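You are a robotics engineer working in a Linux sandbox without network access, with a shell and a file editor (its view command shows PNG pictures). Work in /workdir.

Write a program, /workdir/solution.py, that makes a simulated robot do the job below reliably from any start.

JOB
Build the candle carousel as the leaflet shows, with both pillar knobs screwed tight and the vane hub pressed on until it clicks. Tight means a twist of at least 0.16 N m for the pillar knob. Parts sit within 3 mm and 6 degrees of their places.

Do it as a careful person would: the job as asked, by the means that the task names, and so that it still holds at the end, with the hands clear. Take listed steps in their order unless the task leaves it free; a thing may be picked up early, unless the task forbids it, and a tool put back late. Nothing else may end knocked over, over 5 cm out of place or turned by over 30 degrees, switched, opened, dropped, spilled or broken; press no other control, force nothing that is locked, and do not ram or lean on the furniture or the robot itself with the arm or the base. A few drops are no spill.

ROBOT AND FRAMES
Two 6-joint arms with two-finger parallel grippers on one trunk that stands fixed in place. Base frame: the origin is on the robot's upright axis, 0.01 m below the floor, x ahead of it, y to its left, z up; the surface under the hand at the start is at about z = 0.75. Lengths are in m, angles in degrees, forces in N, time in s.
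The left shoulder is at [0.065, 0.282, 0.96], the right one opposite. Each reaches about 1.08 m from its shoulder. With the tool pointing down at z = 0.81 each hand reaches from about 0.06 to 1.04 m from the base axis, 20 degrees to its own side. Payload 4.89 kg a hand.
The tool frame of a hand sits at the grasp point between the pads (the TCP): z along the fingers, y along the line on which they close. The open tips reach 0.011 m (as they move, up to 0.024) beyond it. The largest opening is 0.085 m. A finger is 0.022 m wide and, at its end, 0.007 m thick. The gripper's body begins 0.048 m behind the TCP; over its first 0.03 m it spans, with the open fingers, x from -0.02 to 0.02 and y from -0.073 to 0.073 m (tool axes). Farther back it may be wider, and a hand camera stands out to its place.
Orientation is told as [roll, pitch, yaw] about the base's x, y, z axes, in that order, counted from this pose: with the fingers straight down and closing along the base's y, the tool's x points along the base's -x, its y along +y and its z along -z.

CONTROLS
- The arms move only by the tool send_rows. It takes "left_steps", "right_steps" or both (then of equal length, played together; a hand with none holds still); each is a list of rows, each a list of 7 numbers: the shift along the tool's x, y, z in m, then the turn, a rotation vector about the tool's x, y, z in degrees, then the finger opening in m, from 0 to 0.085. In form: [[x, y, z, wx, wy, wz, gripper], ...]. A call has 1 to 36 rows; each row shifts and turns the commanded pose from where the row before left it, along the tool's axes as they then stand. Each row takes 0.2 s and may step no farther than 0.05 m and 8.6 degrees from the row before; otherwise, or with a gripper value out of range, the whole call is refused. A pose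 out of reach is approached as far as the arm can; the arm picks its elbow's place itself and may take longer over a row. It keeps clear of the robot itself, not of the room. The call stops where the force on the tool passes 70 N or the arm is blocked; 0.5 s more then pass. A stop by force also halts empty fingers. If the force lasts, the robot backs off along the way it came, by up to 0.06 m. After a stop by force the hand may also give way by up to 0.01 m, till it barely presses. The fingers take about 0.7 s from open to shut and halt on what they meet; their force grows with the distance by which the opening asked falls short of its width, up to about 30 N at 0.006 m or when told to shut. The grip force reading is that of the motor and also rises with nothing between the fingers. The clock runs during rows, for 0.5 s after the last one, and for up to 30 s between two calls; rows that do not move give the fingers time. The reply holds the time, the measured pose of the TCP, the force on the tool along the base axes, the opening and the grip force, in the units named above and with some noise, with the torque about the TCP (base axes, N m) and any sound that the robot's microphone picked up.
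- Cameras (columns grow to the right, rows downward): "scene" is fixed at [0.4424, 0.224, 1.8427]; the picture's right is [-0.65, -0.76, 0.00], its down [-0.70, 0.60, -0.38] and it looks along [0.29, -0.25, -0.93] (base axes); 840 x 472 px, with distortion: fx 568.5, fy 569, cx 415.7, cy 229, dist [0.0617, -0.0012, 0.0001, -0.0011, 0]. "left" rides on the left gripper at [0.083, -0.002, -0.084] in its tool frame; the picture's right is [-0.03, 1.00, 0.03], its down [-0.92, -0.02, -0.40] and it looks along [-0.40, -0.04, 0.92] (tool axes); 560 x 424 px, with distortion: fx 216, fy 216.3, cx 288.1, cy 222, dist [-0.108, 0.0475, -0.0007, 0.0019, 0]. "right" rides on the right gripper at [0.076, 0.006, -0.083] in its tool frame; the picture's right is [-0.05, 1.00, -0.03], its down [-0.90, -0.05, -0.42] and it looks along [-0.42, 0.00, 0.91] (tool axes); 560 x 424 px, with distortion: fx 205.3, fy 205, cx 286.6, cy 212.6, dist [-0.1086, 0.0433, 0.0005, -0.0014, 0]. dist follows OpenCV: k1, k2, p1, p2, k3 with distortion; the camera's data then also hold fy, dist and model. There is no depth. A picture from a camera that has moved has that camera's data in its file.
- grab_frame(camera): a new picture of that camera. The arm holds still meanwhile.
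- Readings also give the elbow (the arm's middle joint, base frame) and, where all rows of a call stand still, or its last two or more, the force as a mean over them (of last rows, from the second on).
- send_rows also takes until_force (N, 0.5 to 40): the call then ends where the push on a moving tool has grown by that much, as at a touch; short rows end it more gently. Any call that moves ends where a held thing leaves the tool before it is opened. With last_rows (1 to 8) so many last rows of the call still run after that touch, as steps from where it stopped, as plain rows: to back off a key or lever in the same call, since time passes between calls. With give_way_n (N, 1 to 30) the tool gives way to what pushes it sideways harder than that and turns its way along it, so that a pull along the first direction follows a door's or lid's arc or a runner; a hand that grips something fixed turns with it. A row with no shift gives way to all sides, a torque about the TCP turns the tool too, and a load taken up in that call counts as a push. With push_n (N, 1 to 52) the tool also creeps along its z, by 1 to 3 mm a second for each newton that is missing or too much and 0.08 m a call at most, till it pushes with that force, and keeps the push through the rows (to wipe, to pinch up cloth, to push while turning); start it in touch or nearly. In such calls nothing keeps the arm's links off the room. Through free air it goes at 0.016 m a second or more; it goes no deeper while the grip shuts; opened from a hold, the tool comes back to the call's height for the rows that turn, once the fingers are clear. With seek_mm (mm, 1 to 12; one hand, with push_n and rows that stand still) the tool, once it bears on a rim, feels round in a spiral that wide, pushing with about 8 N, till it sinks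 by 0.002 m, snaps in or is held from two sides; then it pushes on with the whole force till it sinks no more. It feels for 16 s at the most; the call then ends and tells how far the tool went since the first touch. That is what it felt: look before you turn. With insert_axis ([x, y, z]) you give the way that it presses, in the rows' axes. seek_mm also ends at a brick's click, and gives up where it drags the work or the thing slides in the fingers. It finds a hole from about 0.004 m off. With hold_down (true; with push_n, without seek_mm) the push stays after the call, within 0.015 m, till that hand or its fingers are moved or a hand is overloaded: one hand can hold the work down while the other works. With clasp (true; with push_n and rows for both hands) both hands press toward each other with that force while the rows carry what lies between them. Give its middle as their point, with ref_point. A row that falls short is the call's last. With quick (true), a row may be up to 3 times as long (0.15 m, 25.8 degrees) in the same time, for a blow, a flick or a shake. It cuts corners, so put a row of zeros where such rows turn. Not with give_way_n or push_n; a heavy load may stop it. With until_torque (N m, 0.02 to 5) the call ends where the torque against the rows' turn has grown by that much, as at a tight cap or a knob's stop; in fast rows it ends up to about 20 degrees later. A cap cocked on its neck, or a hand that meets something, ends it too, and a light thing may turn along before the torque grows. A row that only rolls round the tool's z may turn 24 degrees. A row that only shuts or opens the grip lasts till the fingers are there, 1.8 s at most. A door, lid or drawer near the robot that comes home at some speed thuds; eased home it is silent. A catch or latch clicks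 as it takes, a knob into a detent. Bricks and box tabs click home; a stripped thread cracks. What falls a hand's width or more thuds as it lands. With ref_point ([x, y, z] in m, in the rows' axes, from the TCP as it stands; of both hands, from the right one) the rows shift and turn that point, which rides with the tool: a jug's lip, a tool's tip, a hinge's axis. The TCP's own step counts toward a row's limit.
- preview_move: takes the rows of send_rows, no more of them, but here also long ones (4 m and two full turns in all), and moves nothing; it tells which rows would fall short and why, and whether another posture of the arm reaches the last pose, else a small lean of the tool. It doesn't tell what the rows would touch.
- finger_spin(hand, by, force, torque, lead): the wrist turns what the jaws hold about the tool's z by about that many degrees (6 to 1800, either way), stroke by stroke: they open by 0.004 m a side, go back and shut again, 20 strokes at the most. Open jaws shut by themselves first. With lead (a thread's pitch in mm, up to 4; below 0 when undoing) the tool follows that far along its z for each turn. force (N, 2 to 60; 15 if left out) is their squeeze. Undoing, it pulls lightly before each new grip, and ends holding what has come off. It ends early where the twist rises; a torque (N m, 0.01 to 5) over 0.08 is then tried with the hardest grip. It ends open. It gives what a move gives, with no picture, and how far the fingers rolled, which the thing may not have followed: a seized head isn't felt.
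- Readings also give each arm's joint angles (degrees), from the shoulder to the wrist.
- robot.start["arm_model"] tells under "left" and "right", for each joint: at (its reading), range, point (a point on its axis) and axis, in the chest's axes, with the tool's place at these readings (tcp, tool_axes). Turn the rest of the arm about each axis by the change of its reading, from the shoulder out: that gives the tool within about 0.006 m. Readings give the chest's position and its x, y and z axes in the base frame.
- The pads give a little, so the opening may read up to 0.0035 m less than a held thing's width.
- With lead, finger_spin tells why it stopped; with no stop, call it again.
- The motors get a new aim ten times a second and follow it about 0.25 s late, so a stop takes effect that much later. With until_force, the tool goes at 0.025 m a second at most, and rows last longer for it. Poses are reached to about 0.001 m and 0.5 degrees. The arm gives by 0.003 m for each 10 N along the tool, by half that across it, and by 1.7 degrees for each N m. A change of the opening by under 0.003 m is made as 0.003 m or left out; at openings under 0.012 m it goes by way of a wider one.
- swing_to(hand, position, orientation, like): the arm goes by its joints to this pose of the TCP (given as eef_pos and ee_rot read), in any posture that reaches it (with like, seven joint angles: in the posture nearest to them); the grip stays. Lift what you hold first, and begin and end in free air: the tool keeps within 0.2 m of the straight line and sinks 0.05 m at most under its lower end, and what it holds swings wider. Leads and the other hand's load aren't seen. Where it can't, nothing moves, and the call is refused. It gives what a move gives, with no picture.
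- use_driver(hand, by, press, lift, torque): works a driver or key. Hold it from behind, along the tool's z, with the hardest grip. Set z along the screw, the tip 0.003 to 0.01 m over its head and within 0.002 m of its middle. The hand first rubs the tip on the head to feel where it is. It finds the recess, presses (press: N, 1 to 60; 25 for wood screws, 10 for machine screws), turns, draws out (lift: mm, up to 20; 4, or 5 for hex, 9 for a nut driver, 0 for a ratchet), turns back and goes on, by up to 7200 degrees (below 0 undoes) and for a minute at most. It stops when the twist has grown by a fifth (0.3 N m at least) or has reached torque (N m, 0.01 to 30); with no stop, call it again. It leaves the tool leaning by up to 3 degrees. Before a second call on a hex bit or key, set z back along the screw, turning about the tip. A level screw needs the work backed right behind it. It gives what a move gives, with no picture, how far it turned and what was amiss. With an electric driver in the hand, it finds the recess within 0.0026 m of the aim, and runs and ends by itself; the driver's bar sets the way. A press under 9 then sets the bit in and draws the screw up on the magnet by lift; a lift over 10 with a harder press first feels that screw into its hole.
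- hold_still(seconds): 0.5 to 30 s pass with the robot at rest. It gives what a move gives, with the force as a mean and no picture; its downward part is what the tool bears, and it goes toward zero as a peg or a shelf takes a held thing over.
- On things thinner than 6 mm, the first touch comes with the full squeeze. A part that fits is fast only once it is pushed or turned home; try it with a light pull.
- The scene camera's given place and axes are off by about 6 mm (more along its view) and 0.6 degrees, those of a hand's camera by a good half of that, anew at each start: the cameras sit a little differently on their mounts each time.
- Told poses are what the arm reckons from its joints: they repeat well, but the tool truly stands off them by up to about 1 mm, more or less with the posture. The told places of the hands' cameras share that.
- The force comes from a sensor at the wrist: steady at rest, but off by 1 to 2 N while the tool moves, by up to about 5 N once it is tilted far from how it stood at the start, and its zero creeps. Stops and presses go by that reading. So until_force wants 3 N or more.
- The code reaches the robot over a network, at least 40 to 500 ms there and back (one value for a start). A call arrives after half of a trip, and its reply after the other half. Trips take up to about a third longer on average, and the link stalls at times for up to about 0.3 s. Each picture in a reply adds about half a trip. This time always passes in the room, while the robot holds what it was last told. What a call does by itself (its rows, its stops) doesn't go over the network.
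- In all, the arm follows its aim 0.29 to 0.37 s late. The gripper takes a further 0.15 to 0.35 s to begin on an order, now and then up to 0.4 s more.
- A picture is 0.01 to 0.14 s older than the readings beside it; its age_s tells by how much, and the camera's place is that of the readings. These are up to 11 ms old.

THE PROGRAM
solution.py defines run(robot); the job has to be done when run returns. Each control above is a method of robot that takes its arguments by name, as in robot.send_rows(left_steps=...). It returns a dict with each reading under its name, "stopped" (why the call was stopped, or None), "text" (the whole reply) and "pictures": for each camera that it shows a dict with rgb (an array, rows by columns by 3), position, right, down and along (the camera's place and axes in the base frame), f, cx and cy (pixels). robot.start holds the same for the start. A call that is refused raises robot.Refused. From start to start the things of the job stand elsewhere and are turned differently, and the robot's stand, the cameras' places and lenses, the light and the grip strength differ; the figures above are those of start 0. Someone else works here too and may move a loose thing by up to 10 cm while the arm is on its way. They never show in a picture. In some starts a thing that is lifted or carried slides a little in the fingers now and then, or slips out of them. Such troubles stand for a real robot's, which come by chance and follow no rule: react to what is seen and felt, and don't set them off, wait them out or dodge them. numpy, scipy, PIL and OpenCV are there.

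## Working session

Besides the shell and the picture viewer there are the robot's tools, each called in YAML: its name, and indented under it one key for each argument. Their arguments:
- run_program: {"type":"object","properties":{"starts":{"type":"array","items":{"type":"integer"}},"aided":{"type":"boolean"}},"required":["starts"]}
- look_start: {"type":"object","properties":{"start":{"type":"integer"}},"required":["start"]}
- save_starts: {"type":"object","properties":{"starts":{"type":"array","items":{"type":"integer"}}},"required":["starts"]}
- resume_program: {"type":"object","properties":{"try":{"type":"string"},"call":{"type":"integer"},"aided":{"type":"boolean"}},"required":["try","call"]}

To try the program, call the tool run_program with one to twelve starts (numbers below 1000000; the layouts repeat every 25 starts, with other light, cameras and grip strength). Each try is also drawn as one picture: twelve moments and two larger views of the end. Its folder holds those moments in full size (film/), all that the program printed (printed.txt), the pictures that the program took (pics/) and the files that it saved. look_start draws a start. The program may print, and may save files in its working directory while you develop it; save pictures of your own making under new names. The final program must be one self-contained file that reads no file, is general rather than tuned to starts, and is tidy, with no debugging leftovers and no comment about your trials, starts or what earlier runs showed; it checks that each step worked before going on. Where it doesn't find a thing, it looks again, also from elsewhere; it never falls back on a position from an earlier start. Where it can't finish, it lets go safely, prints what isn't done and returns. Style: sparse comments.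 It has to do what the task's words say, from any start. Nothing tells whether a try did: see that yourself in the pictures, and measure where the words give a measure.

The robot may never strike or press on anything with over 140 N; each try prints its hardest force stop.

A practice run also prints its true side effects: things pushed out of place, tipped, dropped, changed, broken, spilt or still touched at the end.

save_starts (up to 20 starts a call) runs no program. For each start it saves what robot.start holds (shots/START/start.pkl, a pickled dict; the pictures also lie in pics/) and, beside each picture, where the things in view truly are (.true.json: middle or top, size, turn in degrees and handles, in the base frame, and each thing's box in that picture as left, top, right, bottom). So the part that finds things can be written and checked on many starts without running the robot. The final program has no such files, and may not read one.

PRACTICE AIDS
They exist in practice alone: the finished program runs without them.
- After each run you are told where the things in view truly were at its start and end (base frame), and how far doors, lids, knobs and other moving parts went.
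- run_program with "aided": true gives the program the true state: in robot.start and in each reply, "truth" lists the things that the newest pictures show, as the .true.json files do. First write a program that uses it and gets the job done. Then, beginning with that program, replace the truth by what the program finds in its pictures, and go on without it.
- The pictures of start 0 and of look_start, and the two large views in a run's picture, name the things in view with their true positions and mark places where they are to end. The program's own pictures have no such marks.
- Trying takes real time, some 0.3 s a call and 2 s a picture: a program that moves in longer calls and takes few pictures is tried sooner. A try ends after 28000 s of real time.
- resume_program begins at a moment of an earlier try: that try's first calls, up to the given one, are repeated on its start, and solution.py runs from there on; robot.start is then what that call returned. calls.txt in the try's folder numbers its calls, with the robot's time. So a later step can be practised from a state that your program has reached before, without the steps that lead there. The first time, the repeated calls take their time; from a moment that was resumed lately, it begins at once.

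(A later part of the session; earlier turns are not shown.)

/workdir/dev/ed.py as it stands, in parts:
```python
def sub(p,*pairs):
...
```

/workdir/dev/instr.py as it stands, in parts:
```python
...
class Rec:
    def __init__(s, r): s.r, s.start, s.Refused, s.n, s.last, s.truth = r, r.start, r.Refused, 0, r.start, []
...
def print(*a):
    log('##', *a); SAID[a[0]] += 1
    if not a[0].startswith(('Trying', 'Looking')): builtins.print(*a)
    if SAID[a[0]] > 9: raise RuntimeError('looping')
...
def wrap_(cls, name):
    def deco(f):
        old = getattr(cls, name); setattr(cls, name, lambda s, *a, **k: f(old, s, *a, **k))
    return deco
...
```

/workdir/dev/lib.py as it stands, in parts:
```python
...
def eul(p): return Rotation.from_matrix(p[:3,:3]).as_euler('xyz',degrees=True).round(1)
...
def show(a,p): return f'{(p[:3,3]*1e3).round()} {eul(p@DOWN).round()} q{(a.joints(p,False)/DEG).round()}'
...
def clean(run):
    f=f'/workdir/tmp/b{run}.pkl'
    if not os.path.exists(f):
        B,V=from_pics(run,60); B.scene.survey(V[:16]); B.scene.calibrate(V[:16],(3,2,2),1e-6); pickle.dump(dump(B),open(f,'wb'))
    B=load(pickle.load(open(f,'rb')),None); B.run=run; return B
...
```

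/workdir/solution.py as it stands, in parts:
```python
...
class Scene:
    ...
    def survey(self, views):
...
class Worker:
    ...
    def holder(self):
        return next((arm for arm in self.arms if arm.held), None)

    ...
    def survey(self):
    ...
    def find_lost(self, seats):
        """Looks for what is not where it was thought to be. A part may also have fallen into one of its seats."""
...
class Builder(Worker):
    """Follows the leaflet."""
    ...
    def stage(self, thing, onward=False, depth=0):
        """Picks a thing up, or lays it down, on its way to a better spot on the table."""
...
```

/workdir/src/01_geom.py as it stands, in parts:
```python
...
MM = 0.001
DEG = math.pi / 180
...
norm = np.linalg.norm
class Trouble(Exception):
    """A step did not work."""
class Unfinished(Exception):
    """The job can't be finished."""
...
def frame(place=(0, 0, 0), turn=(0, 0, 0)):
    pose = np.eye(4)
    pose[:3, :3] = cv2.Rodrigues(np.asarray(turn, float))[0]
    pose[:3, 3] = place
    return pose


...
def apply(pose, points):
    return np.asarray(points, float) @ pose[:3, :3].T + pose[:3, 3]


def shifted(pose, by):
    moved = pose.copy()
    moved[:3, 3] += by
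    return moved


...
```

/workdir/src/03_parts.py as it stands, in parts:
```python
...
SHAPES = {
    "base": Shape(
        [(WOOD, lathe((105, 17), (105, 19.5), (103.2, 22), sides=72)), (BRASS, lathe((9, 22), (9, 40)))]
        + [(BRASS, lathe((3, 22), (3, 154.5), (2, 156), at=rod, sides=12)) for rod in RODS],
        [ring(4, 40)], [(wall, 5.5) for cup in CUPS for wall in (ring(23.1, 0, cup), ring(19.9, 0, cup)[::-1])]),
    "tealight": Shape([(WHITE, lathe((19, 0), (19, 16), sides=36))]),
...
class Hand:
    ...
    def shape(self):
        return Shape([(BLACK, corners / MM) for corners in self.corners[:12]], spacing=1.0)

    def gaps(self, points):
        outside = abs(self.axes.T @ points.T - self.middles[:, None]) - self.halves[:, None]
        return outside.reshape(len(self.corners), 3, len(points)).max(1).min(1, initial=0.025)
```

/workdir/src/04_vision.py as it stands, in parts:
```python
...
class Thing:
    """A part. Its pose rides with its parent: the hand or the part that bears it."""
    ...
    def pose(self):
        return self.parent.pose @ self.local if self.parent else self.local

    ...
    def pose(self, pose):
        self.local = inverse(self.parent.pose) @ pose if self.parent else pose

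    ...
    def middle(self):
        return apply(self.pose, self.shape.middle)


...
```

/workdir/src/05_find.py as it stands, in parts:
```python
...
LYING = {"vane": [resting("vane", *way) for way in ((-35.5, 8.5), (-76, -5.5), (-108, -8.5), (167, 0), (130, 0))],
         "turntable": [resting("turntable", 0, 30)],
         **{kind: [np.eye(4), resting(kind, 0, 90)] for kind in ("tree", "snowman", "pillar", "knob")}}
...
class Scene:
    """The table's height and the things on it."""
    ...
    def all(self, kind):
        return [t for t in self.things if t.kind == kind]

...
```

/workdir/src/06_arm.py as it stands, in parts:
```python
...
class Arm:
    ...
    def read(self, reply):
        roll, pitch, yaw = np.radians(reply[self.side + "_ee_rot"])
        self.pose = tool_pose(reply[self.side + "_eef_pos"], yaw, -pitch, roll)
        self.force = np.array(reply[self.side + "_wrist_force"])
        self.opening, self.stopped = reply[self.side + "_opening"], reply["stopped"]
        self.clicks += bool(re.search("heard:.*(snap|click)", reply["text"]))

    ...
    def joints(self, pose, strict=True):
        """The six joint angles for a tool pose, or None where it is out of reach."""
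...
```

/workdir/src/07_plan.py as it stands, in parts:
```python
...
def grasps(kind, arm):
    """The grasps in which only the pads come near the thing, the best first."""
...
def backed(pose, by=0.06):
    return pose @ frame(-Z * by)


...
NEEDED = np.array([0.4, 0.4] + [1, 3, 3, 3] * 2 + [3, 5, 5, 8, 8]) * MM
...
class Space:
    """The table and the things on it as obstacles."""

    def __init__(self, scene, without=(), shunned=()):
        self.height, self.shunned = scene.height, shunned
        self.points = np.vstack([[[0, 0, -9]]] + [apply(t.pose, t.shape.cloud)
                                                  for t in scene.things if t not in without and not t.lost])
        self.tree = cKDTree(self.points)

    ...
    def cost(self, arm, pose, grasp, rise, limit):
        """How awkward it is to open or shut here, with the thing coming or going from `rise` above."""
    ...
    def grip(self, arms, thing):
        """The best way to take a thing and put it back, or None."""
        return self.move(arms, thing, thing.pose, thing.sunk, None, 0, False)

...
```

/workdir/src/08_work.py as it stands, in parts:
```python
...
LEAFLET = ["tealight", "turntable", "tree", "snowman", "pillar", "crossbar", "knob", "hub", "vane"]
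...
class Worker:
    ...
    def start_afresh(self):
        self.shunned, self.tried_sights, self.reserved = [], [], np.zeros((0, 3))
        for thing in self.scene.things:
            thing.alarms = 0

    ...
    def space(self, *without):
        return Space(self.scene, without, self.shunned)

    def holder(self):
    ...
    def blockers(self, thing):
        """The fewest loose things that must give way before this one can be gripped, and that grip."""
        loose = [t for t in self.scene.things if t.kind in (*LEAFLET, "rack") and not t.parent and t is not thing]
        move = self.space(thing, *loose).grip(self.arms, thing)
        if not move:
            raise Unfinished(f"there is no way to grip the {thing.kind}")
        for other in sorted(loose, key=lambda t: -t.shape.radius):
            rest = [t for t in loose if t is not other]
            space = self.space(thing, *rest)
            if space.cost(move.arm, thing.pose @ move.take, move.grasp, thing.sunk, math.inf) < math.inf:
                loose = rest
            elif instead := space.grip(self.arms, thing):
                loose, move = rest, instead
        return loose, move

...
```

```bash
cd /workdir && cat > tmp/q.py <<'E'
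exec(open('/workdir/dev/lib.py').read())
B=clean('071_start432')
print(B.scene.height)
for t in B.scene.things: print(t.kind,(t.middle*1e3).round(),eul(t.pose),t.lost,round(t.sunk*1e3))
v=min(B.scene.all('vane'),key=lambda t:norm(t.middle[:2]-(1.016,.026)))
m=B.space(v).grip(B.arms,v); print(m and (m.cost,m.arm.side))
E
time python3 tmp/q.py; tail -30 runs/071_start432/calls.txt | tr '\n' ';'; ls runs/071_start432/pics | grep png | sort -n | tail -30 | tr '\n' ' '; sed -n 70,196p src/08_work.py
```

```text
0.7373291166411224
base [ 857. -327.  823.] [ 0.   0.  -6.2] False 5
leaflet [1086. -296.  867.] [  0.    0.  -12.5] False 18
turntable [ 858. -644.  817.] [0.  0.  2.6] False 30
pillar [ 761. -504.  806.] [0. 0. 0.] False 32
pillar [ 763. -464.  806.] [0. 0. 0.] False 32
rack [849.   6. 747.] [  0.    0.  -32.3] False 2
rack [674.  24. 747.] [ 0.   0.  -4.2] False 2
stand [ 775. -551.  744.] [ 0.   0.  -0.9] False 18
crossbar [ 605. -207.  743.] [  0.   0. 104.] False 18
tealight [ 576. -334.  745.] [0. 0. 0.] False 18
tealight [ 571. -497.  745.] [0.  0.  0.1] False 18
tealight [ 772. -737.  745.] [0. 0. 0.] False 18
tealight [ 508. -556.  745.] [0.  0.  0.1] False 18
hub [ 626. -707.  758.] [ 0.  0. -1.] False 18
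knob [ 507. -499.  749.] [0. 0. 0.] False 18
knob [ 689. -585.  749.] [0. 0. 0.] False 18
tree [ 639. -379.  768.] [0. 0. 0.] False 18
tree [ 671. -673.  768.] [0. 0. 0.] False 18
snowman [ 577. -419.  768.] [0. 0. 0.] False 18
vane [ 701. -256.  744.] [-34.6   8.7 -94.7] False 18
vane [ 855. -173.  744.] [-33.9   8.4 148.2] False 18
vane [ 953. -118.  744.] [-34.3   8.6 -28.7] False 18
vane [756.  36. 744.] [-33.9   8.4  71.6] False 18
vane [1016.   25.  744.] [ -35.3    8.9 -104.4] False 18
vane [805. 158. 744.] [-34.8   9.  179. ] False 18
(np.float64(5.910407284301182), 'left')
648 1548.4 s send_rows;649 1551.0 s send_rows;650 1551.3 s grab_frame;651 1552.8 s send_rows;652 1554.6 s send_rows;653 1556.4 s send_rows;654 1558.2 s send_rows;655 1560.6 s send_rows;656 1565.4 s send_rows;657 1566.6 s send_rows;658 1568.1 s send_rows;659 1574.8 s send_rows;660 1577.4 s send_rows;661 1577.7 s grab_frame;662 1578.2 s grab_frame;663 1581.2 s send_rows;664 1582.4 s send_rows;665 1582.8 s grab_frame;666 1583.3 s grab_frame;667 1585.7 s send_rows;668 1589.2 s send_rows;669 1591.0 s send_rows;670 1593.1 s send_rows;671 1593.5 s grab_frame;672 1594.0 s grab_frame;673 1598.7 s send_rows;674 1600.3 s send_rows;675 1607.0 s send_rows;676 1608.2 s send_rows;677 1609.5 s send_rows;629_right.png 630_left.png 632_right.png 633_left.png 638_right.png 639_left.png 643_right.png 646_right.png 658_right.png 659_left.png 661_right.png 662_left.png 669_right.png 670_left.png 674_right.png 677_right.png 689_right.png 690_left.png 693_right.png 694_left.png 701_right.png 702_left.png 708_right.png 711_right.png 722_right.png 723_left.png 726_right.png 727_left.png 732_right.png 733_left.png     def look(self, arm):
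        other = self.other(arm)
        hands = [(a.hand(a.opening).shape, a.pose) for a in self.arms]
        return View(arm.picture(), arm, hands, other.body(other.pose)[:ARM_BALLS])

    def audit(self, view):
        """Marks the loose things that should show in this view and don't."""
        for thing in self.scene.things:
            distance, above = norm(view.eye - thing.middle), view.eye[2] - thing.middle[2]
            if not (thing.parent or thing.alarms or thing.kind == "leaflet") and distance < min(0.4, above / 0.4):
                others, before = [t for t in self.scene.things if t is not thing], thing.pose
                points = apply(before, thing.shape.skin[thing.shape.lit(before)[:24]])
                if view.unblocked(points, others).mean() > 0.8 and rating(thing, [view], others) < 0.2:
                    thing.lost |= not self.confirm(thing, [view])
                    if gap(before, thing.pose)[0] < 5 * MM:
                        thing.pose = before

    def confirm(self, thing, views):
        """Fits a resting thing anew. Returns whether it is there."""
        before, things = thing.pose, self.scene.things
        turn = 5 * (len(symmetries(thing.kind)) < 3 or thing.kind == "hub" or lean(before) > 20 * DEG)
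        score = refine(thing, views, freedom(3, 0, 0, turn), things)
        fitted, there = thing.pose, score > 0.6 or rating(thing, views, things) > 0.55 * SURE.get(thing.kind, 0.48)
        if there and thing.kind == "crossbar":
            # Its long edges still fit when it has been pushed lengthwise.
            sweep(thing, views, slides(105, X), things)
            better = refine(thing, views, freedom(3, 0, 0, turn), things) > score + 0.1
            there = not better or gap(fitted, thing.pose)[0] < 4 * MM
        thing.pose = fitted if there else before
        return there

    def photograph(self, turn=0.0):
        views = []
        for arm in self.arms:
            goals = [tool_pose(np.array([x, y, 1.0]) * arm.mirror, (yaw - turn) * DEG * arm.mirror[1], tilt * DEG)
                     for x, y, yaw, tilt in SURVEY]
            for goal in goals + [arm.rest]:
                grip = None if arm.held else WIDE
                if self.table is None:
                    self.drive(arm, [[goal]], grip)
                elif arm.joints(goal) is not None and self.space(arm.held).room(arm, goal, grip) > TRANSIT:
                    with contextlib.suppress(Trouble):
                        self.travel(arm, goal, grip=grip)
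                if goal is not arm.rest:
                    views.append(self.look(arm))
        return views

    def survey(self):
        scene, views = self.scene, []
        for arm in self.arms:
            self.go(arm, [arm.rest])
        for turn in (0, 35, 70):
            views += self.photograph(turn)
            scene.survey(views)
            missing = [kind for kind in ["base", *LEAFLET] if len(scene.all(kind)) < KIT[kind]]
            if not missing:
                break
        else:
            raise Unfinished("not found: " + ", ".join(missing))
        self.table = np.vstack([apply(t.pose, t.shape.cloud) if t.kind in TOPS else t.middle
                                for t in scene.things if t.kind != "leaflet"])[:, :2]
        self.main = min(self.arms, key=lambda arm: norm(self.the("turntable").place - arm.root))
        rise = self.feel_table() - scene.height
        if abs(rise) < 6 * MM:
            scene.height += rise
            for thing in scene.things:
                thing.pose = shifted(thing.pose, Z * rise)
        scene.calibrate(views, (3, 2, 2), 1e-6)
        for thing in scene.things:
            tilt = 4 * (lean(thing.pose) > DEG or thing.kind == "vane")
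            refine(thing, best_views(thing, views, 5), freedom(2, tilt / 2, tilt, 2), scene.things, reaches=(3, 2, 2))

    def feel_table(self):
        arm, space = self.other(self.main), self.space()
        floor = Floor(self.table, space.points)
        distance = norm(floor.spots - arm.root[:2], axis=1)
        spot = floor.spots[(np.minimum(floor.room(np.zeros((1, 3))), 0.06) - abs(distance - 0.78) / 5).argmax()]
        place = np.array([*spot, self.scene.height + tip_reach(0.02) + 0.03])
        self.travel(arm, tool_pose(place, heading(place - arm.root)), grip=0.02)
        arm.shift(-Z * 0.02, until_force=5)
        arm.shift(-Z * 0.02, MM, until_force=3)
        height = arm.pose[2, 3] - tip_reach(arm.grip)
        arm.shift(Z * 0.03)
        return height

    def peer(self, point, views, count):
        """These views and more of a point, each from a new side."""
        if not count:
            return views
        sights = [unit(point - view.eye) for view in views]
        options = []
        for arm in self.arms:
            for pose, sight in outlooks(arm, point, (45, 60, 75), (0.3, 0.36, 0.42)):
                if not arm.held and pose[2, 3] > self.scene.height + 0.2:
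                    novelty = min([0.8] + [norm(unit(sight) - s) for s in sights])
                    options.append((6 * norm(sight) - 3 * novelty + arm.effort(pose), arm, pose))
        space = self.space()
        for _, arm, pose in sorted(options, key=lambda option: option[0]):
            if space.room(arm, pose, WIDE) > TRANSIT:
                with contextlib.suppress(Trouble):
                    self.travel(arm, pose, grip=WIDE)
                    break
        else:
            raise Trouble("there is no free place to look from")
        return self.peer(point, views + [self.look(arm)], count - 1)

    def find_lost(self, seats):
        """Looks for what is not where it was thought to be. A part may also have fallen into one of its seats."""
        scene = self.scene
        for thing in [t for t in scene.things if t.lost]:
            print(f"Looking for the {thing.kind}.")
            point = np.array([*thing.middle[:2], scene.height])
            views, region = [], (point - 0.22, point + 0.22)
            for count in (3, 2, 0):
                views = self.peer(point, views, count)
                if not count:
                    views, region = views + self.photograph(), TABLE
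                known = Scene(scene.height, [t for t in scene.things if not t.lost and not t.rides(thing)])
                found = known.search(thing.kind, 1, views, region, [thing.pose, *seats(thing.kind)], 0.72)
                if found and (found[0].rating > SURE.get(thing.kind, 0.48) * (0.7 + count / 10)):
                    thing.alarms += norm(found[0].middle - thing.middle) < 4 * MM
                    flipped = thing.kind == "base" and found[0].pose[:3, 0] @ thing.pose[:3, 0] < 0
                    thing.pose, thing.lost = found[0].pose @ frame(turn=Z * math.pi * flipped), False
                    break
            else:
                raise Unfinished(f"a {thing.kind} is nowhere to be seen")

real	0m14.655s
user	0m14.004s
sys	0m0.581s
```

```bash
cd /workdir && cat > tmp/q.py <<'E'
exec(open('/workdir/dev/lib.py').read())
B=clean('071_start432')
v=min(B.scene.all('vane'),key=lambda t:norm(t.middle[:2]-(1.016,.026)))
def report(v):
    S=B.space(v,*[t for t in B.scene.things if t.kind in LEAFLET+['rack']]); c=collections.Counter()
    print('low',(apply(v.pose,v.shape.cloud)[:,2].min()-B.scene.height)*1e3,eul(v.pose),v.place)
    for arm in B.arms:
        for g in grasps('vane',arm):
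            p=v.pose@g.take; J=[arm.joints(e) for e in (p,shifted(p,Z*v.sunk),backed(p))]
            if any(j is None for j in J): c[arm.side,'reach',tuple(j is None for j in J)]+=1; continue
            if any(abs(j[5])>160*DEG for j in J): c[arm.side,'wrist']+=1; continue
            G=np.min([S.gaps(arm,*s)-NEEDED for s in [(backed(p,by),g.wide) for by in (0,.02,.04,.06)]+[(p,g.width)]],0)
            if G.min()>-1.5e-3: print(arm.side,show(arm,p),round(g.cost,1),g.final,G.argmin(),(G.min()*1e3).round(2),round(S.cost(arm,p,g,v.sunk,99),1))
            c[arm.side,'gap',int(G.argmin()),bool(G.min()>0)]+=1
    print(c)
report(v)
for dz in (0,.3,.6,1,1.5,2):
    w=Thing('vane',shifted(v.pose,-Z*dz*MM)); m=B.space(v).grip(B.arms,w); print(dz,m and (m.cost,m.arm.side))
E
time python3 tmp/q.py; sed -n 72,97p src/06_arm.py; sed -n 197,257p src/08_work.py; grep -n "LYING\|def resting" -A0 src/*.py
```

```text
low 0.05876619854094933 [ -35.3    8.9 -104.4] [1.0261 0.07   0.7485]
left [1011.   52.  766.] [  39.   -0. -112.] q[ 12.  79.  34. 151.  83. -98.] 2.2 False 1 -1.41 inf
left [1011.   52.  766.] [-39.   0.  68.] q[ 12.  79.  34. 151.  83.  82.] 2.2 False 0 -1.41 inf
left [1013.   52.  768.] [  32.   -1. -111.] q[ 12.  82.  23. 136.  84. -97.] 2.5 False 1 -0.06 inf
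left [1013.   52.  768.] [-32.   1.  69.] q[ 12.  82.  23. 136.  84.  83.] 2.5 False 0 -0.06 inf
left [1015.   56.  768.] [  33.  -12. -118.] q[   9.   83.   21.  133.   70. -100.] 2.8 False 1 -1.31 inf
left [1015.   56.  768.] [-33.  12.  62.] q[  9.  83.  21. 133.  70.  80.] 2.8 False 0 -1.31 inf
left [1010.   52.  768.] [-40.  -9.  76.] q[ 15.  80.  32. 152.  97.  85.] 4.6 False 0 -1.1 inf
left [1010.   52.  768.] [  40.    9. -104.] q[ 15.  80.  32. 152.  97. -95.] 4.6 False 1 -1.1 inf
left [1010.   53.  768.] [  39.   -0. -112.] q[ 12.  78.  35. 152.  83. -98.] 4.7 False 1 0.53 1.2
left [1010.   53.  768.] [-39.   0.  68.] q[ 12.  78.  35. 152.  83.  82.] 4.7 False 0 0.53 1.2
left [1012.   58.  768.] [  40.  -10. -120.] q[   8.   79.   33.  148.   68. -101.] 5.0 False 1 -0.68 inf
left [1012.   58.  768.] [-40.  10.  60.] q[  8.  79.  33. 148.  68.  79.] 5.0 False 0 -0.68 inf
Counter({('right', 'reach', (True, True, True)): 940, ('left', 'reach', (True, True, True)): 868, ('right', 'reach', (True, True, False)): 60, ('left', 'gap', 14, False): 54, ('left', 'reach', (True, True, False)): 44, ('right', 'gap', 14, False): 22, ('left', 'gap', 0, False): 12, ('left', 'gap', 1, False): 12, ('right', 'reach', (True, False, False)): 10, ('left', 'gap', 2, False): 10, ('left', 'gap', 6, False): 10, ('left', 'gap', 3, False): 8, ('left', 'gap', 7, False): 8, ('left', 'reach', (True, False, False)): 8, ('right', 'gap', 0, False): 2, ('right', 'gap', 1, False): 2, ('left', 'gap', 1, True): 1, ('left', 'gap', 0, True): 1})
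0 (np.float64(5.910407284301182), 'left')
0.3 (np.float64(5.979077672884385), 'left')
0.6 None
1 None
1.5 None
2 None
    def joints(self, pose, strict=True):
        """The six joint angles for a tool pose, or None where it is out of reach."""
        x, _, z, place = pose[:3].T * self.mirror
        wx, wy, wz = place - SHOULDER - HAND * z
        if strict and math.hypot(wx, wy) < 0.3:
            return None
        pan = math.atan2(wy, wx) - math.asin(OFFSET / math.hypot(wx, wy))
        c, s = math.cos(pan), math.sin(pan)
        out, across = c * z[0] + s * z[1], c * z[1] - s * z[0]
        slope = math.atan2(out, -z[2])
        u, v = c * wx + s * wy - WRIST * math.cos(slope), wz - WRIST * math.sin(slope)
        cosine = min(1, (u * u + v * v - UPPER ** 2 - FORE ** 2) / (2 * UPPER * FORE))
        elbow = math.acos(cosine)
        lift = math.atan2(u, v) - math.atan2(FORE * math.sin(elbow), UPPER + FORE * cosine)
        link = np.array([c * math.cos(slope), s * math.cos(slope), math.sin(slope)])
        roll = math.atan2(link @ (pose[:3, 1] * self.mirror) * self.mirror[1], -link @ x)
        angles = np.array([pan, lift, elbow, lift + elbow + slope, math.acos(np.clip(across, -1, 1)), roll])
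        return angles if not strict or ((angles > LIMITS[0]) & (angles < LIMITS[1])).all() else None

    def leaning(self, pose):
        """This pose, leaning outward by as little as brings it within reach, or None."""
        place = pose[:3, 3]
        axis = unit(np.cross(place - self.root, Z))
        poses = (turned(pose, axis * angle * DEG, place) for angle in range(13))
        return next((pose for pose in poses if self.joints(pose) is not None), None)

    def pick(self, move):
        arm, thing, grasp = move.arm, move.thing, move.grasp
        if thing.kind in TOPS:
            self.travel(self.other(arm), self.other(arm).rest)
        self.shunned.append(thing.pose @ move.take)
        self.travel(arm, backed(thing.pose @ move.take), [thing.pose @ move.take], grasp.wide)
        empty = arm.force[2]
        for far, near in ((0.06, 0.02), (0.02, 0)):
            view = self.look(arm)
            thing.lost = not self.confirm(thing, [view]) and not thing.alarms
            self.audit(view)
            if any(t.lost for t in self.scene.things):
                self.shunned.pop()
                arm.move(backed(arm.aim, 0.06 - far))
                raise Trouble("something has been moved")
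            goal = thing.pose @ move.take
            arm.move(backed(goal, far))
            if not arm.move(backed(goal, near), until_force=6) and gap(arm.pose, goal)[0] > 2.5 * MM:
                arm.move(backed(goal))
                thing.lost = True
                raise Trouble(f"the fingers met something beside the {thing.kind}")
        if not arm.stopped:
            arm.trim(grasp.pad, apply(goal, grasp.pad))
        arm.set_grip(NARROWEST.get(thing.kind, 0))
        if not (arm.gripping and -6 * MM < arm.opening - grasp.width < grasp.excess):
            arm.set_grip(grasp.wide)
            arm.move(backed(goal))
            thing.lost, thing.fumbles = True, thing.fumbles + 1
            raise Trouble(f"the {thing.kind} was not gripped properly")
        thing.attach(arm)
        cocked = arm.opening - grasp.width > 2 * MM
        arm.held, arm.grasp, arm.hold, arm.misses = thing, grasp, move.take if cocked else move.hold, 2 * cocked
        thing.alarms, thing.fumbles, thing.rejected = 0, 0, False
        arm.settle()
        self.lift(arm, empty)
        self.shunned.pop()

    def lift(self, arm, empty):
        """Draws the thing in hand out of its place, but nothing else with it."""
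        thing, start = arm.held, arm.aim
        if thing.kind in TOPS:
            return arm.shift(Z * thing.sunk, 0.008)
        for _ in range(3):
            free = arm.move(shifted(start, Z * thing.sunk), 0.008, until_force=4)
            if empty - arm.force[2] > 3:
                break
            if free:
                return True
        arm.move(start, 2 * MM)
        self.release(arm)
        thing.lost = True
        raise Trouble(f"the {thing.kind} is stuck")

    def release(self, arm):
        arm.let_go()
        arm.set_grip(arm.opening + min(8 * MM, arm.grasp.wide - arm.grasp.width))
        for back in (0.06, 0.04, 0.02):
            if arm.joints(backed(arm.aim, back)) is not None:
                arm.move(backed(arm.aim, back), 0.012)
                break

src/05_find.py:151:def resting(kind, roll=0, pitch=0):
--
src/05_find.py:167:LYING = {"vane": [resting("vane", *way) for way in ((-35.5, 8.5), (-76, -5.5), (-108, -8.5), (167, 0), (130, 0))],
--
src/05_find.py:214:            rests = LYING[kind][:1]
--
src/08_work.py:277:        rests = LYING.get(thing.kind, [np.eye(4)])
real	0m2.842s
user	0m2.512s
sys	0m0.082s
```

```bash
cd /workdir && cat > tmp/q2.py <<'E'
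exec(open('/workdir/dev/lib.py').read())
B=clean('071_start432'); H=B.scene.height; arm=B.arms[1]
S=Space(Scene(H,[]))
def margin(v):
    best=-9
    for g in grasps('vane',arm):
        p=v.pose@g.take
        ok=True
        for e in (p,shifted(p,Z*v.sunk),backed(p)):
            j=arm.joints(e)
            if j is None or abs(j[5])>160*DEG: ok=False; break
        if not ok: continue
        m=(S.gaps(arm,p,g.wide)-NEEDED).min()
        if m>best: best=max(best,min(m,(S.gaps(arm,p,g.width)-NEEDED).min()))
        if best>2e-3: break
    return best*1e3
print('root',arm.root)
print('     ',' '.join('%4d'%a for a in range(0,360,15)))
for k in (0,1,2,3,4):
  rest=LYING['vane'][k]; rest=shifted(rest,apply(rest,SHAPES['vane'].middle)*(-1,-1,0))
  for r in ((.92,.95,.98,1.0,1.02,1.04,1.06,1.08) if k==0 else (.9,.98,1.03)):
    print(k,'%.2f'%r,' '.join('%4.1f'%m if m>-9 else '   x' for m in (margin(Thing('vane',frame((arm.root[0]+r,arm.root[1],H),Z*a*DEG)@rest)) for a in range(0,360,15))),flush=True)
E
time python3 tmp/q2.py; sed -n 1,12p src/06_arm.py; sed -n 98,130p src/06_arm.py
```

```text
root [0.06 0.42 0.96]
         0   15   30   45   60   75   90  105  120  135  150  165  180  195  210  225  240  255  270  285  300  315  330  345
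0 0.92  2.7  2.7  2.7  2.7  2.7  2.7  2.7  2.7  2.7  2.7  2.7  3.7  3.7  3.1  3.1  2.0  5.4  7.1  7.1  2.3  2.6  3.5  2.2  2.4
0 0.95  2.7  2.7  2.7  2.7  2.7  2.7  2.7  2.7  2.7  2.7  3.7  3.1  3.1  3.1  2.0  4.3  2.3  2.3  2.3  2.3  2.3  2.6  2.2  2.4
0 0.98  2.4  2.7  2.7  2.7  2.7  2.7  2.7  2.7  2.7  3.1  3.1  3.1  2.0  2.0  4.3  3.7  2.3  2.3  2.3  2.3  3.6  4.9  2.6  2.2
0 1.00  2.4  2.4  2.7  2.7  2.7  2.7  2.7  2.7  2.7  2.0  2.0  2.0  2.0  4.3  3.7  4.8  1.7  1.5  1.5  2.2  3.6  2.2  2.6  2.2
0 1.02  2.2  2.4  2.7  2.7  2.7  2.7  2.7  2.7  2.0  2.0  2.0  2.0  3.7  3.7  4.8  0.7 -0.3  0.4  0.4  1.5  2.2  2.2  4.9  2.6
0 1.04  2.2  2.4  2.4  2.7  2.7  2.7  2.7  1.5  1.5  1.5  1.5  3.7    x  0.1  0.1 -1.6 -1.1  0.4  0.4  0.4  0.4  1.3  1.3  4.9
0 1.06  1.9  2.2  2.4  2.4  2.7  2.7 -0.3 -1.6  1.3  1.5    x    x    x    x    x -6.8 -2.6 -3.1  0.4  0.4  0.4 -0.7  1.3  1.7
0 1.08  1.7  1.9  2.2  2.2 -1.2 -3.4 -4.6    x    x    x    x    x    x    x    x    x    x    x -4.8 -2.5 -1.7 -1.7 -1.7    x
1 0.90  2.7  2.7  2.7  2.7  2.7  4.3  4.3  4.3  4.5  4.5  3.0  3.0  3.0  3.0  3.0  3.0  2.7  2.7  2.7  2.7  2.7  2.7  2.7  2.7
1 0.98  3.4  3.4  3.4  3.4  2.3  0.0 -0.0 -0.0  0.1  2.3  2.3  2.3  2.3  2.3  2.3  2.9  1.8  1.8  1.1  3.0  2.3  3.4  3.4  3.4
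1 1.03  2.3  2.3  2.3  3.5 -2.3 -3.5 -6.2 -6.2 -4.4 -4.4 -8.0    x    x    x -3.4 -3.4 -2.4 -5.2 -1.1 -1.5  0.7  2.8  2.3  2.3
2 0.90  2.2  2.2  2.2  2.2  2.2  2.2  2.2  2.2  2.2  2.2  3.4  3.4  3.4  4.2  4.8  4.8  4.8  4.2  4.0  4.5  4.5  2.2  4.8  2.2
2 0.98  2.2  2.2  2.2  2.2  2.2  2.2  2.5  3.8  2.3  3.3  3.3  3.3  3.3  3.3  2.8  4.8  4.8  0.4  0.4  1.6  3.4  3.8  4.8  3.8
2 1.03  3.8  3.8  2.7  2.7  1.8  0.3 -0.5 -0.5 -0.7 -0.7 -2.7    x    x    x -5.6 -5.6 -4.8 -3.6 -3.6 -3.6 -0.1  2.1  4.8  2.7
3 0.90 11.6 11.6 11.6 11.6 11.6 11.6 11.6 11.6 11.6 11.6 11.6  2.7  2.7  2.7  2.7  2.7  2.7  2.7  2.7  2.7  2.7  2.7 11.6 11.6
3 0.98  2.7  7.2 11.6 11.6 11.6 11.6 11.6  7.2  7.2  1.4  1.4  2.3  2.3  2.3  2.3  1.4 -2.2 -2.0 -2.0 -2.0  2.3  3.8  3.8  2.7
3 1.03  2.3  2.3  1.4  7.2  7.2  7.2  7.2 -3.9 -5.2 -4.0 -4.0    x    x -7.5 -5.3 -7.5 -7.5 -8.4 -8.4 -5.7 -4.6  1.4  2.3  2.3
4 0.90  3.8  3.8  3.8  3.8  3.8  3.8  0.6  2.5  2.5  2.5  2.5  2.5  2.5  2.5  2.5  3.8  3.8  3.8  3.8  3.8  3.8  3.8  3.8  3.8
4 0.98  2.5  2.5  1.2  1.2  0.5 -0.8 -1.7 -1.7 -0.6  0.5  0.5  1.2  1.2  1.2  1.2  0.5 -0.5 -0.5 -0.5  0.1  1.2  2.5  2.5  2.5
4 1.03  1.2  1.2  0.5 -0.6 -0.6 -3.3 -3.3 -3.3 -0.6 -4.9 -4.9    x    x -4.1 -4.1 -3.2 -3.2 -2.4 -2.4 -1.9 -1.9  0.5  1.2  1.2


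# -------------------------------------------------------------------- arms

DOWN = frame(turn=Y * math.pi)
SHOULDER = np.array([0.06, -0.42, 0.96])
UPPER, FORE, OFFSET, WRIST, HAND = 0.425, 0.392, 0.134, 0.1, 0.242
LIMITS = np.radians([[-80, -60, 14, -50, 20, -168], [80, 100, 150, 250, 142, 168]])
WIDE = 0.085
ARM_BALLS = 32


    def forward(self, angles):
        """The tool pose at these joint angles, and the links as balls (x, y, z, radius)."""
        pan, lift, elbow, pitch, bend, roll = angles
        out, side = polar(1, pan), polar(1, pan + math.pi / 2)
        slope = pitch - lift - elbow
        link = math.cos(slope) * out + math.sin(slope) * Z
        under = math.sin(slope) * out - math.cos(slope) * Z
        knee = SHOULDER + UPPER * (math.sin(lift) * out + math.cos(lift) * Z)
        end = knee + FORE * (math.sin(lift + elbow) * out + math.cos(lift + elbow) * Z)
        cross = end + OFFSET * side
        wrist = cross + WRIST * link
        z = math.cos(bend) * side + math.sin(bend) * under
        flank = math.sin(bend) * side - math.cos(bend) * under
        x = math.sin(roll) * flank - math.cos(roll) * link
        y = math.cos(roll) * flank + math.sin(roll) * link
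        pose = np.eye(4)
        pose[:3] = (np.array([x, y * self.mirror[1], z, wrist + HAND * z]) * self.mirror).T
        limbs = ((SHOULDER + OFFSET * side, knee + OFFSET * side, 0.065, 6), (knee, knee + 0.15 * side, 0.07, 3),
                 (knee, end, 0.05, 8), (end - 0.025 * side, cross, 0.05, 5),
                 (cross - 0.03 * link, wrist, 0.05, 4), (wrist - 0.03 * z, wrist + 0.09 * z, 0.048, 5))
        starts, ends, radii, counts = zip(*limbs)
        shares = np.array([[k / (count - 1)] for count in counts for k in range(count)])
        centres = np.repeat(starts, counts, 0) * (1 - shares) + np.repeat(ends, counts, 0) * shares
        return pose, np.column_stack([centres * self.mirror, np.repeat(radii, counts)])

    def body(self, pose):
        """Balls round the links, the camera, the hand and what it holds."""
        parts = [(self.lens[:3, 3], 0.035), (-Z * 0.08, 0.08), (-Z * 0.015, 0.03 + self.opening / 2)]
        if self.held:
            parts.append((apply(self.held.local, self.held.shape.middle), self.held.shape.radius))
        links = self.forward(self.joints(pose, strict=False))[1]
        return np.vstack([links] + [[*apply(pose, centre), radius] for centre, radius in parts])

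real	0m16.140s
user	0m15.935s
sys	0m0.060s
```

```bash
cd /workdir && grep -n "start_afresh\|Space(" src/*.py; cat dev/mk.sh dev/stop.py dev/ed.py; python3 - <<'E'
import sys; sys.path.insert(0,'/workdir/dev')
from ed import sub
sub('src/07',('''    def __init__(self, scene, without=(), shunned=()):
        self.height, self.shunned = scene.height, shunned
''','''    def __init__(self, scene, without, shunned, graze):
        self.height, self.shunned = scene.height - graze, shunned
'''))
sub('src/08',('''        self.shunned, self.tried_sights, self.reserved = [], [], np.zeros((0, 3))
''','''        self.shunned, self.tried_sights, self.reserved, self.graze = [], [], np.zeros((0, 3)), 0.0
'''),('''        return Space(self.scene, without, self.shunned)
''','''        return Space(self.scene, without, self.shunned, self.graze)
'''),('''        if not move:
            raise Unfinished(f"there is no way to grip the {thing.kind}")
''','''        if not move and self.graze < 2 * MM:
            # Near the end of the reach the hand leans so far that a fingertip has to brush the table.
            self.graze += 0.7 * MM
            raise Trouble(f"the {thing.kind} is hard to get at")
        if not move:
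            raise Unfinished(f"there is no way to grip the {thing.kind}")
'''))
E
grep -n "def dump" -A32 dev/instr.py; tail -25 dev/instr.py
```

```text
src/08_work.py:21:        self.start_afresh()
src/08_work.py:23:    def start_afresh(self):
src/08_work.py:35:        return Space(self.scene, without, self.shunned)
src/09_build.py:427:        self.start_afresh()
#!/bin/sh
cd /workdir; cat src/*.py dev/instr.py > solution.py; python3 -c "import ast;ast.parse(open('solution.py').read())"

@wrap_(Builder, 'advance')
def _(old, s, kind):
    if kind == STOP: raise RuntimeError('stop')
    return old(s, kind)
def sub(p,*pairs):
    import glob; p=glob.glob('/workdir/'+p+'*')[0]; s=open(p).read()
    for x in pairs:
        if len(x)==3:
            assert s.count(x[0])==1,(p,x[0],s.count(x[0])); a=s.index(x[0]); b=s.index(x[1],a+1) if x[1] else len(s); s=s[:a]+x[2]+s[b:]
        else:
            assert s.count(x[0])==1,(p,x[0],s.count(x[0])); s=s.replace(*x)
    open(p,'w').write(s)
45:def dump(B):
46-    T = B.scene.things; ref = lambda p: None if p is None else ('t', T.index(p)) if isinstance(p, Thing) else ('a', B.arms.index(p))
47-    return dict(B={k: v for k, v in vars(B).items() if k not in ('robot', 'scene', 'arms', 'main', 'survey')}, main=ref(getattr(B, 'main', None)), z=B.scene.height,
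48-        T=[dict(vars(t), shape=None, parent=ref(t.parent)) for t in T],
49-        A=[dict({k: v for k, v in vars(a).items() if k not in ('robot', 'hands')}, held=ref(a.held), grasp=vars(a.grasp) if getattr(a, 'grasp', None) else None) for a in B.arms])
50-def load(d, robot, cls=None):
51-    B = object.__new__(cls or Builder); vars(B).update(d['B']); B.robot = robot
52-    T = [object.__new__(Thing) for _ in d['T']]; B.arms = [object.__new__(Arm) for _ in d['A']]; B.scene = Scene(d['z'], T)
53-    ref = lambda r: r and (T if r[0] == 't' else B.arms)[r[1]]; B.main = ref(d['main'])
54-    for t, e in zip(T, d['T']): vars(t).update(vars(Thing(e['kind'], None))); vars(t).update(e, shape=SHAPES[e['kind']], parent=ref(e['parent']))
55-    for a, e in zip(B.arms, d['A']):
56-        g = None
57-        if e['grasp']: g = object.__new__(Grasp); vars(g).update(e['grasp'])
58-        vars(a).update(e, robot=robot, hands={}, held=ref(e['held']), grasp=g)
59-    return B
60-def wrap_(cls, name):
61-    def deco(f):
62-        old = getattr(cls, name); setattr(cls, name, lambda s, *a, **k: f(old, s, *a, **k))
63-    return deco
64-def instrument():
65-    @wrap_(View, '__init__')
66-    def _(old, s, pic, *a): old(s, pic, *a); s.raw = pic
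67-    @wrap_(Worker, 'look')
68-    def _(old, s, arm):
69-        v = old(s, arm); pickle.dump((dict(v.raw, rgb=cv2.imencode('.png', v.rgb)[1]), arm.side, dump(s)), open(f'v/{v.raw["n"]}.pkl', 'wb')); return v
70-    @wrap_(Worker, 'find_lost')
71-    def _(old, s, *a):
72-        pickle.dump(dump(s), open(f'ck/{R_.n}.pkl', 'wb')); L = R_.last
73-        with open('ck/index.txt', 'a') as f: builtins.print(R_.n, L['t'], *L['right_eef_pos'], *L['left_eef_pos'], file=f)
74-        log('-- ck cpu%.0f' % time.process_time()); lost = [t for t in s.scene.things if t.lost]; old(s, *a)
75-        for t in lost: log('found', t.kind, t.place / MM, eul(t.pose), terr(t, R_.truth))
76-    @wrap_(Worker, 'confirm')
77-    def _(old, s, t, views):
        try: told(old, s, *a)
        finally: INLOC.pop()
    INLOC = []
    def told(old, s, views, bearers, thing=None, *a):
        parts = [*bearers] + [thing] * bool(thing); before = [p.local for p in parts]; r0 = old(s, views, bearers, thing, *a); r = r0 or [agreement(p, views, s.scene.things) for p in parts]
        truth = [x for v in views for x in (v.raw['truth'].get('things', []) if isinstance(v.raw['truth'], dict) else v.raw['truth'])]
        log('  m%d' % len(views), ' | '.join(f'{p.kind} {sc:.2f} d{(p.local - b)[:3, 3] / MM} r{turn_of(p.local @ inverse(b)) / DEG} {terr(p, truth)}' for p, b, sc in zip(parts, before, r)))
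        cv2.imwrite(f'ov/{R_.n:04d}_m_{parts[-1].kind}.jpg', np.hstack([overlay(v, parts, s.scene.things, parts[-1]) for v in views])); return r0
run_ = run
def run(robot):
    global R_, Builder
    R_ = Rec(robot); instrument()
    for d in ('ck', 'ov', 'v'): os.makedirs(d, exist_ok=True)
    S = robot.start
    if S['t'] > 1:
        key = np.array([S['t'] / 3000, *S['right_eef_pos'], *S['left_eef_pos']]); c = []
        for f in glob.glob('/workdir/runs/*/ck/index.txt'):
            for l in open(f):
                n, *x = map(float, l.split()); x[0] /= 3000; c.append((norm(key - x), f.replace('index.txt', '%d.pkl' % n), int(n)))
        e, f, R_.n = min(c); log('resume', f, e); B = load(pickle.load(open(f, 'rb')), R_); B.survey = lambda: None
        cls = Builder; cls.__new__ = lambda *a: B; cls.__init__ = lambda *a: None
    try: run_(R_)
    except Exception: log(traceback.format_exc()); builtins.print(traceback.format_exc().split('\n')[-2])
    builtins.print(*[f'{k[14:-1]} x{n};' for k, n in SAID.items() if k.startswith('Trying')])
    import resource; log('END cpu%.0f mem%.0f' % (time.process_time(), resource.getrusage(0).ru_maxrss / 1e3))
```

```bash
cd /workdir && sed -i "s/B = object.__new__(cls or Builder); vars(B).update(d\['B'\])/B = object.__new__(cls or Builder); B.graze = 0.0; vars(B).update(d['B'])/" dev/instr.py && cat > dev/far.py <<'E'

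@wrap_(Builder, 'build')
def _(old, s):
    s.survey()
    P = builtins.print
    v = max(s.scene.all('vane'), key=lambda t: min(norm((t.middle - a.root)[:2]) for a in s.arms))
    def margin(arm, g):
        S = Space(s.scene, s.scene.things, (), 0); p = v.pose @ g.take
        if any((j := arm.joints(e)) is None or abs(j[5]) > 160 * DEG for e in (p, shifted(p, Z * v.sunk), backed(p))): return -9
        return min((S.gaps(arm, p, w) - NEEDED).min() for w in (g.wide, g.width)) * 1e3
    best = max(margin(a, g) for a in s.arms for g in grasps('vane', a))
    P('far', (v.middle * 1e3).round(), 'low %.2f best margin %.2f' % ((apply(v.pose, v.shape.cloud)[:, 2].min() - s.scene.height) * 1e3, best))
    if best > 0: s.graze = 2.1 * MM
    pick = s.pick
    def told(m):
        P('pick', m.thing is v, 'graze %.1f margin %.2f' % (s.graze * 1e3, margin(m.arm, m.grasp))); return pick(m)
    Builder.pick = lambda _, m: told(m)
    at = v.middle
    for k in range(10):
        try:
            s.find_lost(s.free_seats)
            if not s.holder() and norm(v.middle - at) > 0.05: return P('staged at', (v.middle * 1e3).round())
            s.stage(s.holder().held if s.holder() else v)
        except Trouble as t: P('T', t)
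E
sh dev/mk.sh && cat dev/far.py >> solution.py
```

```text
(no output)
```

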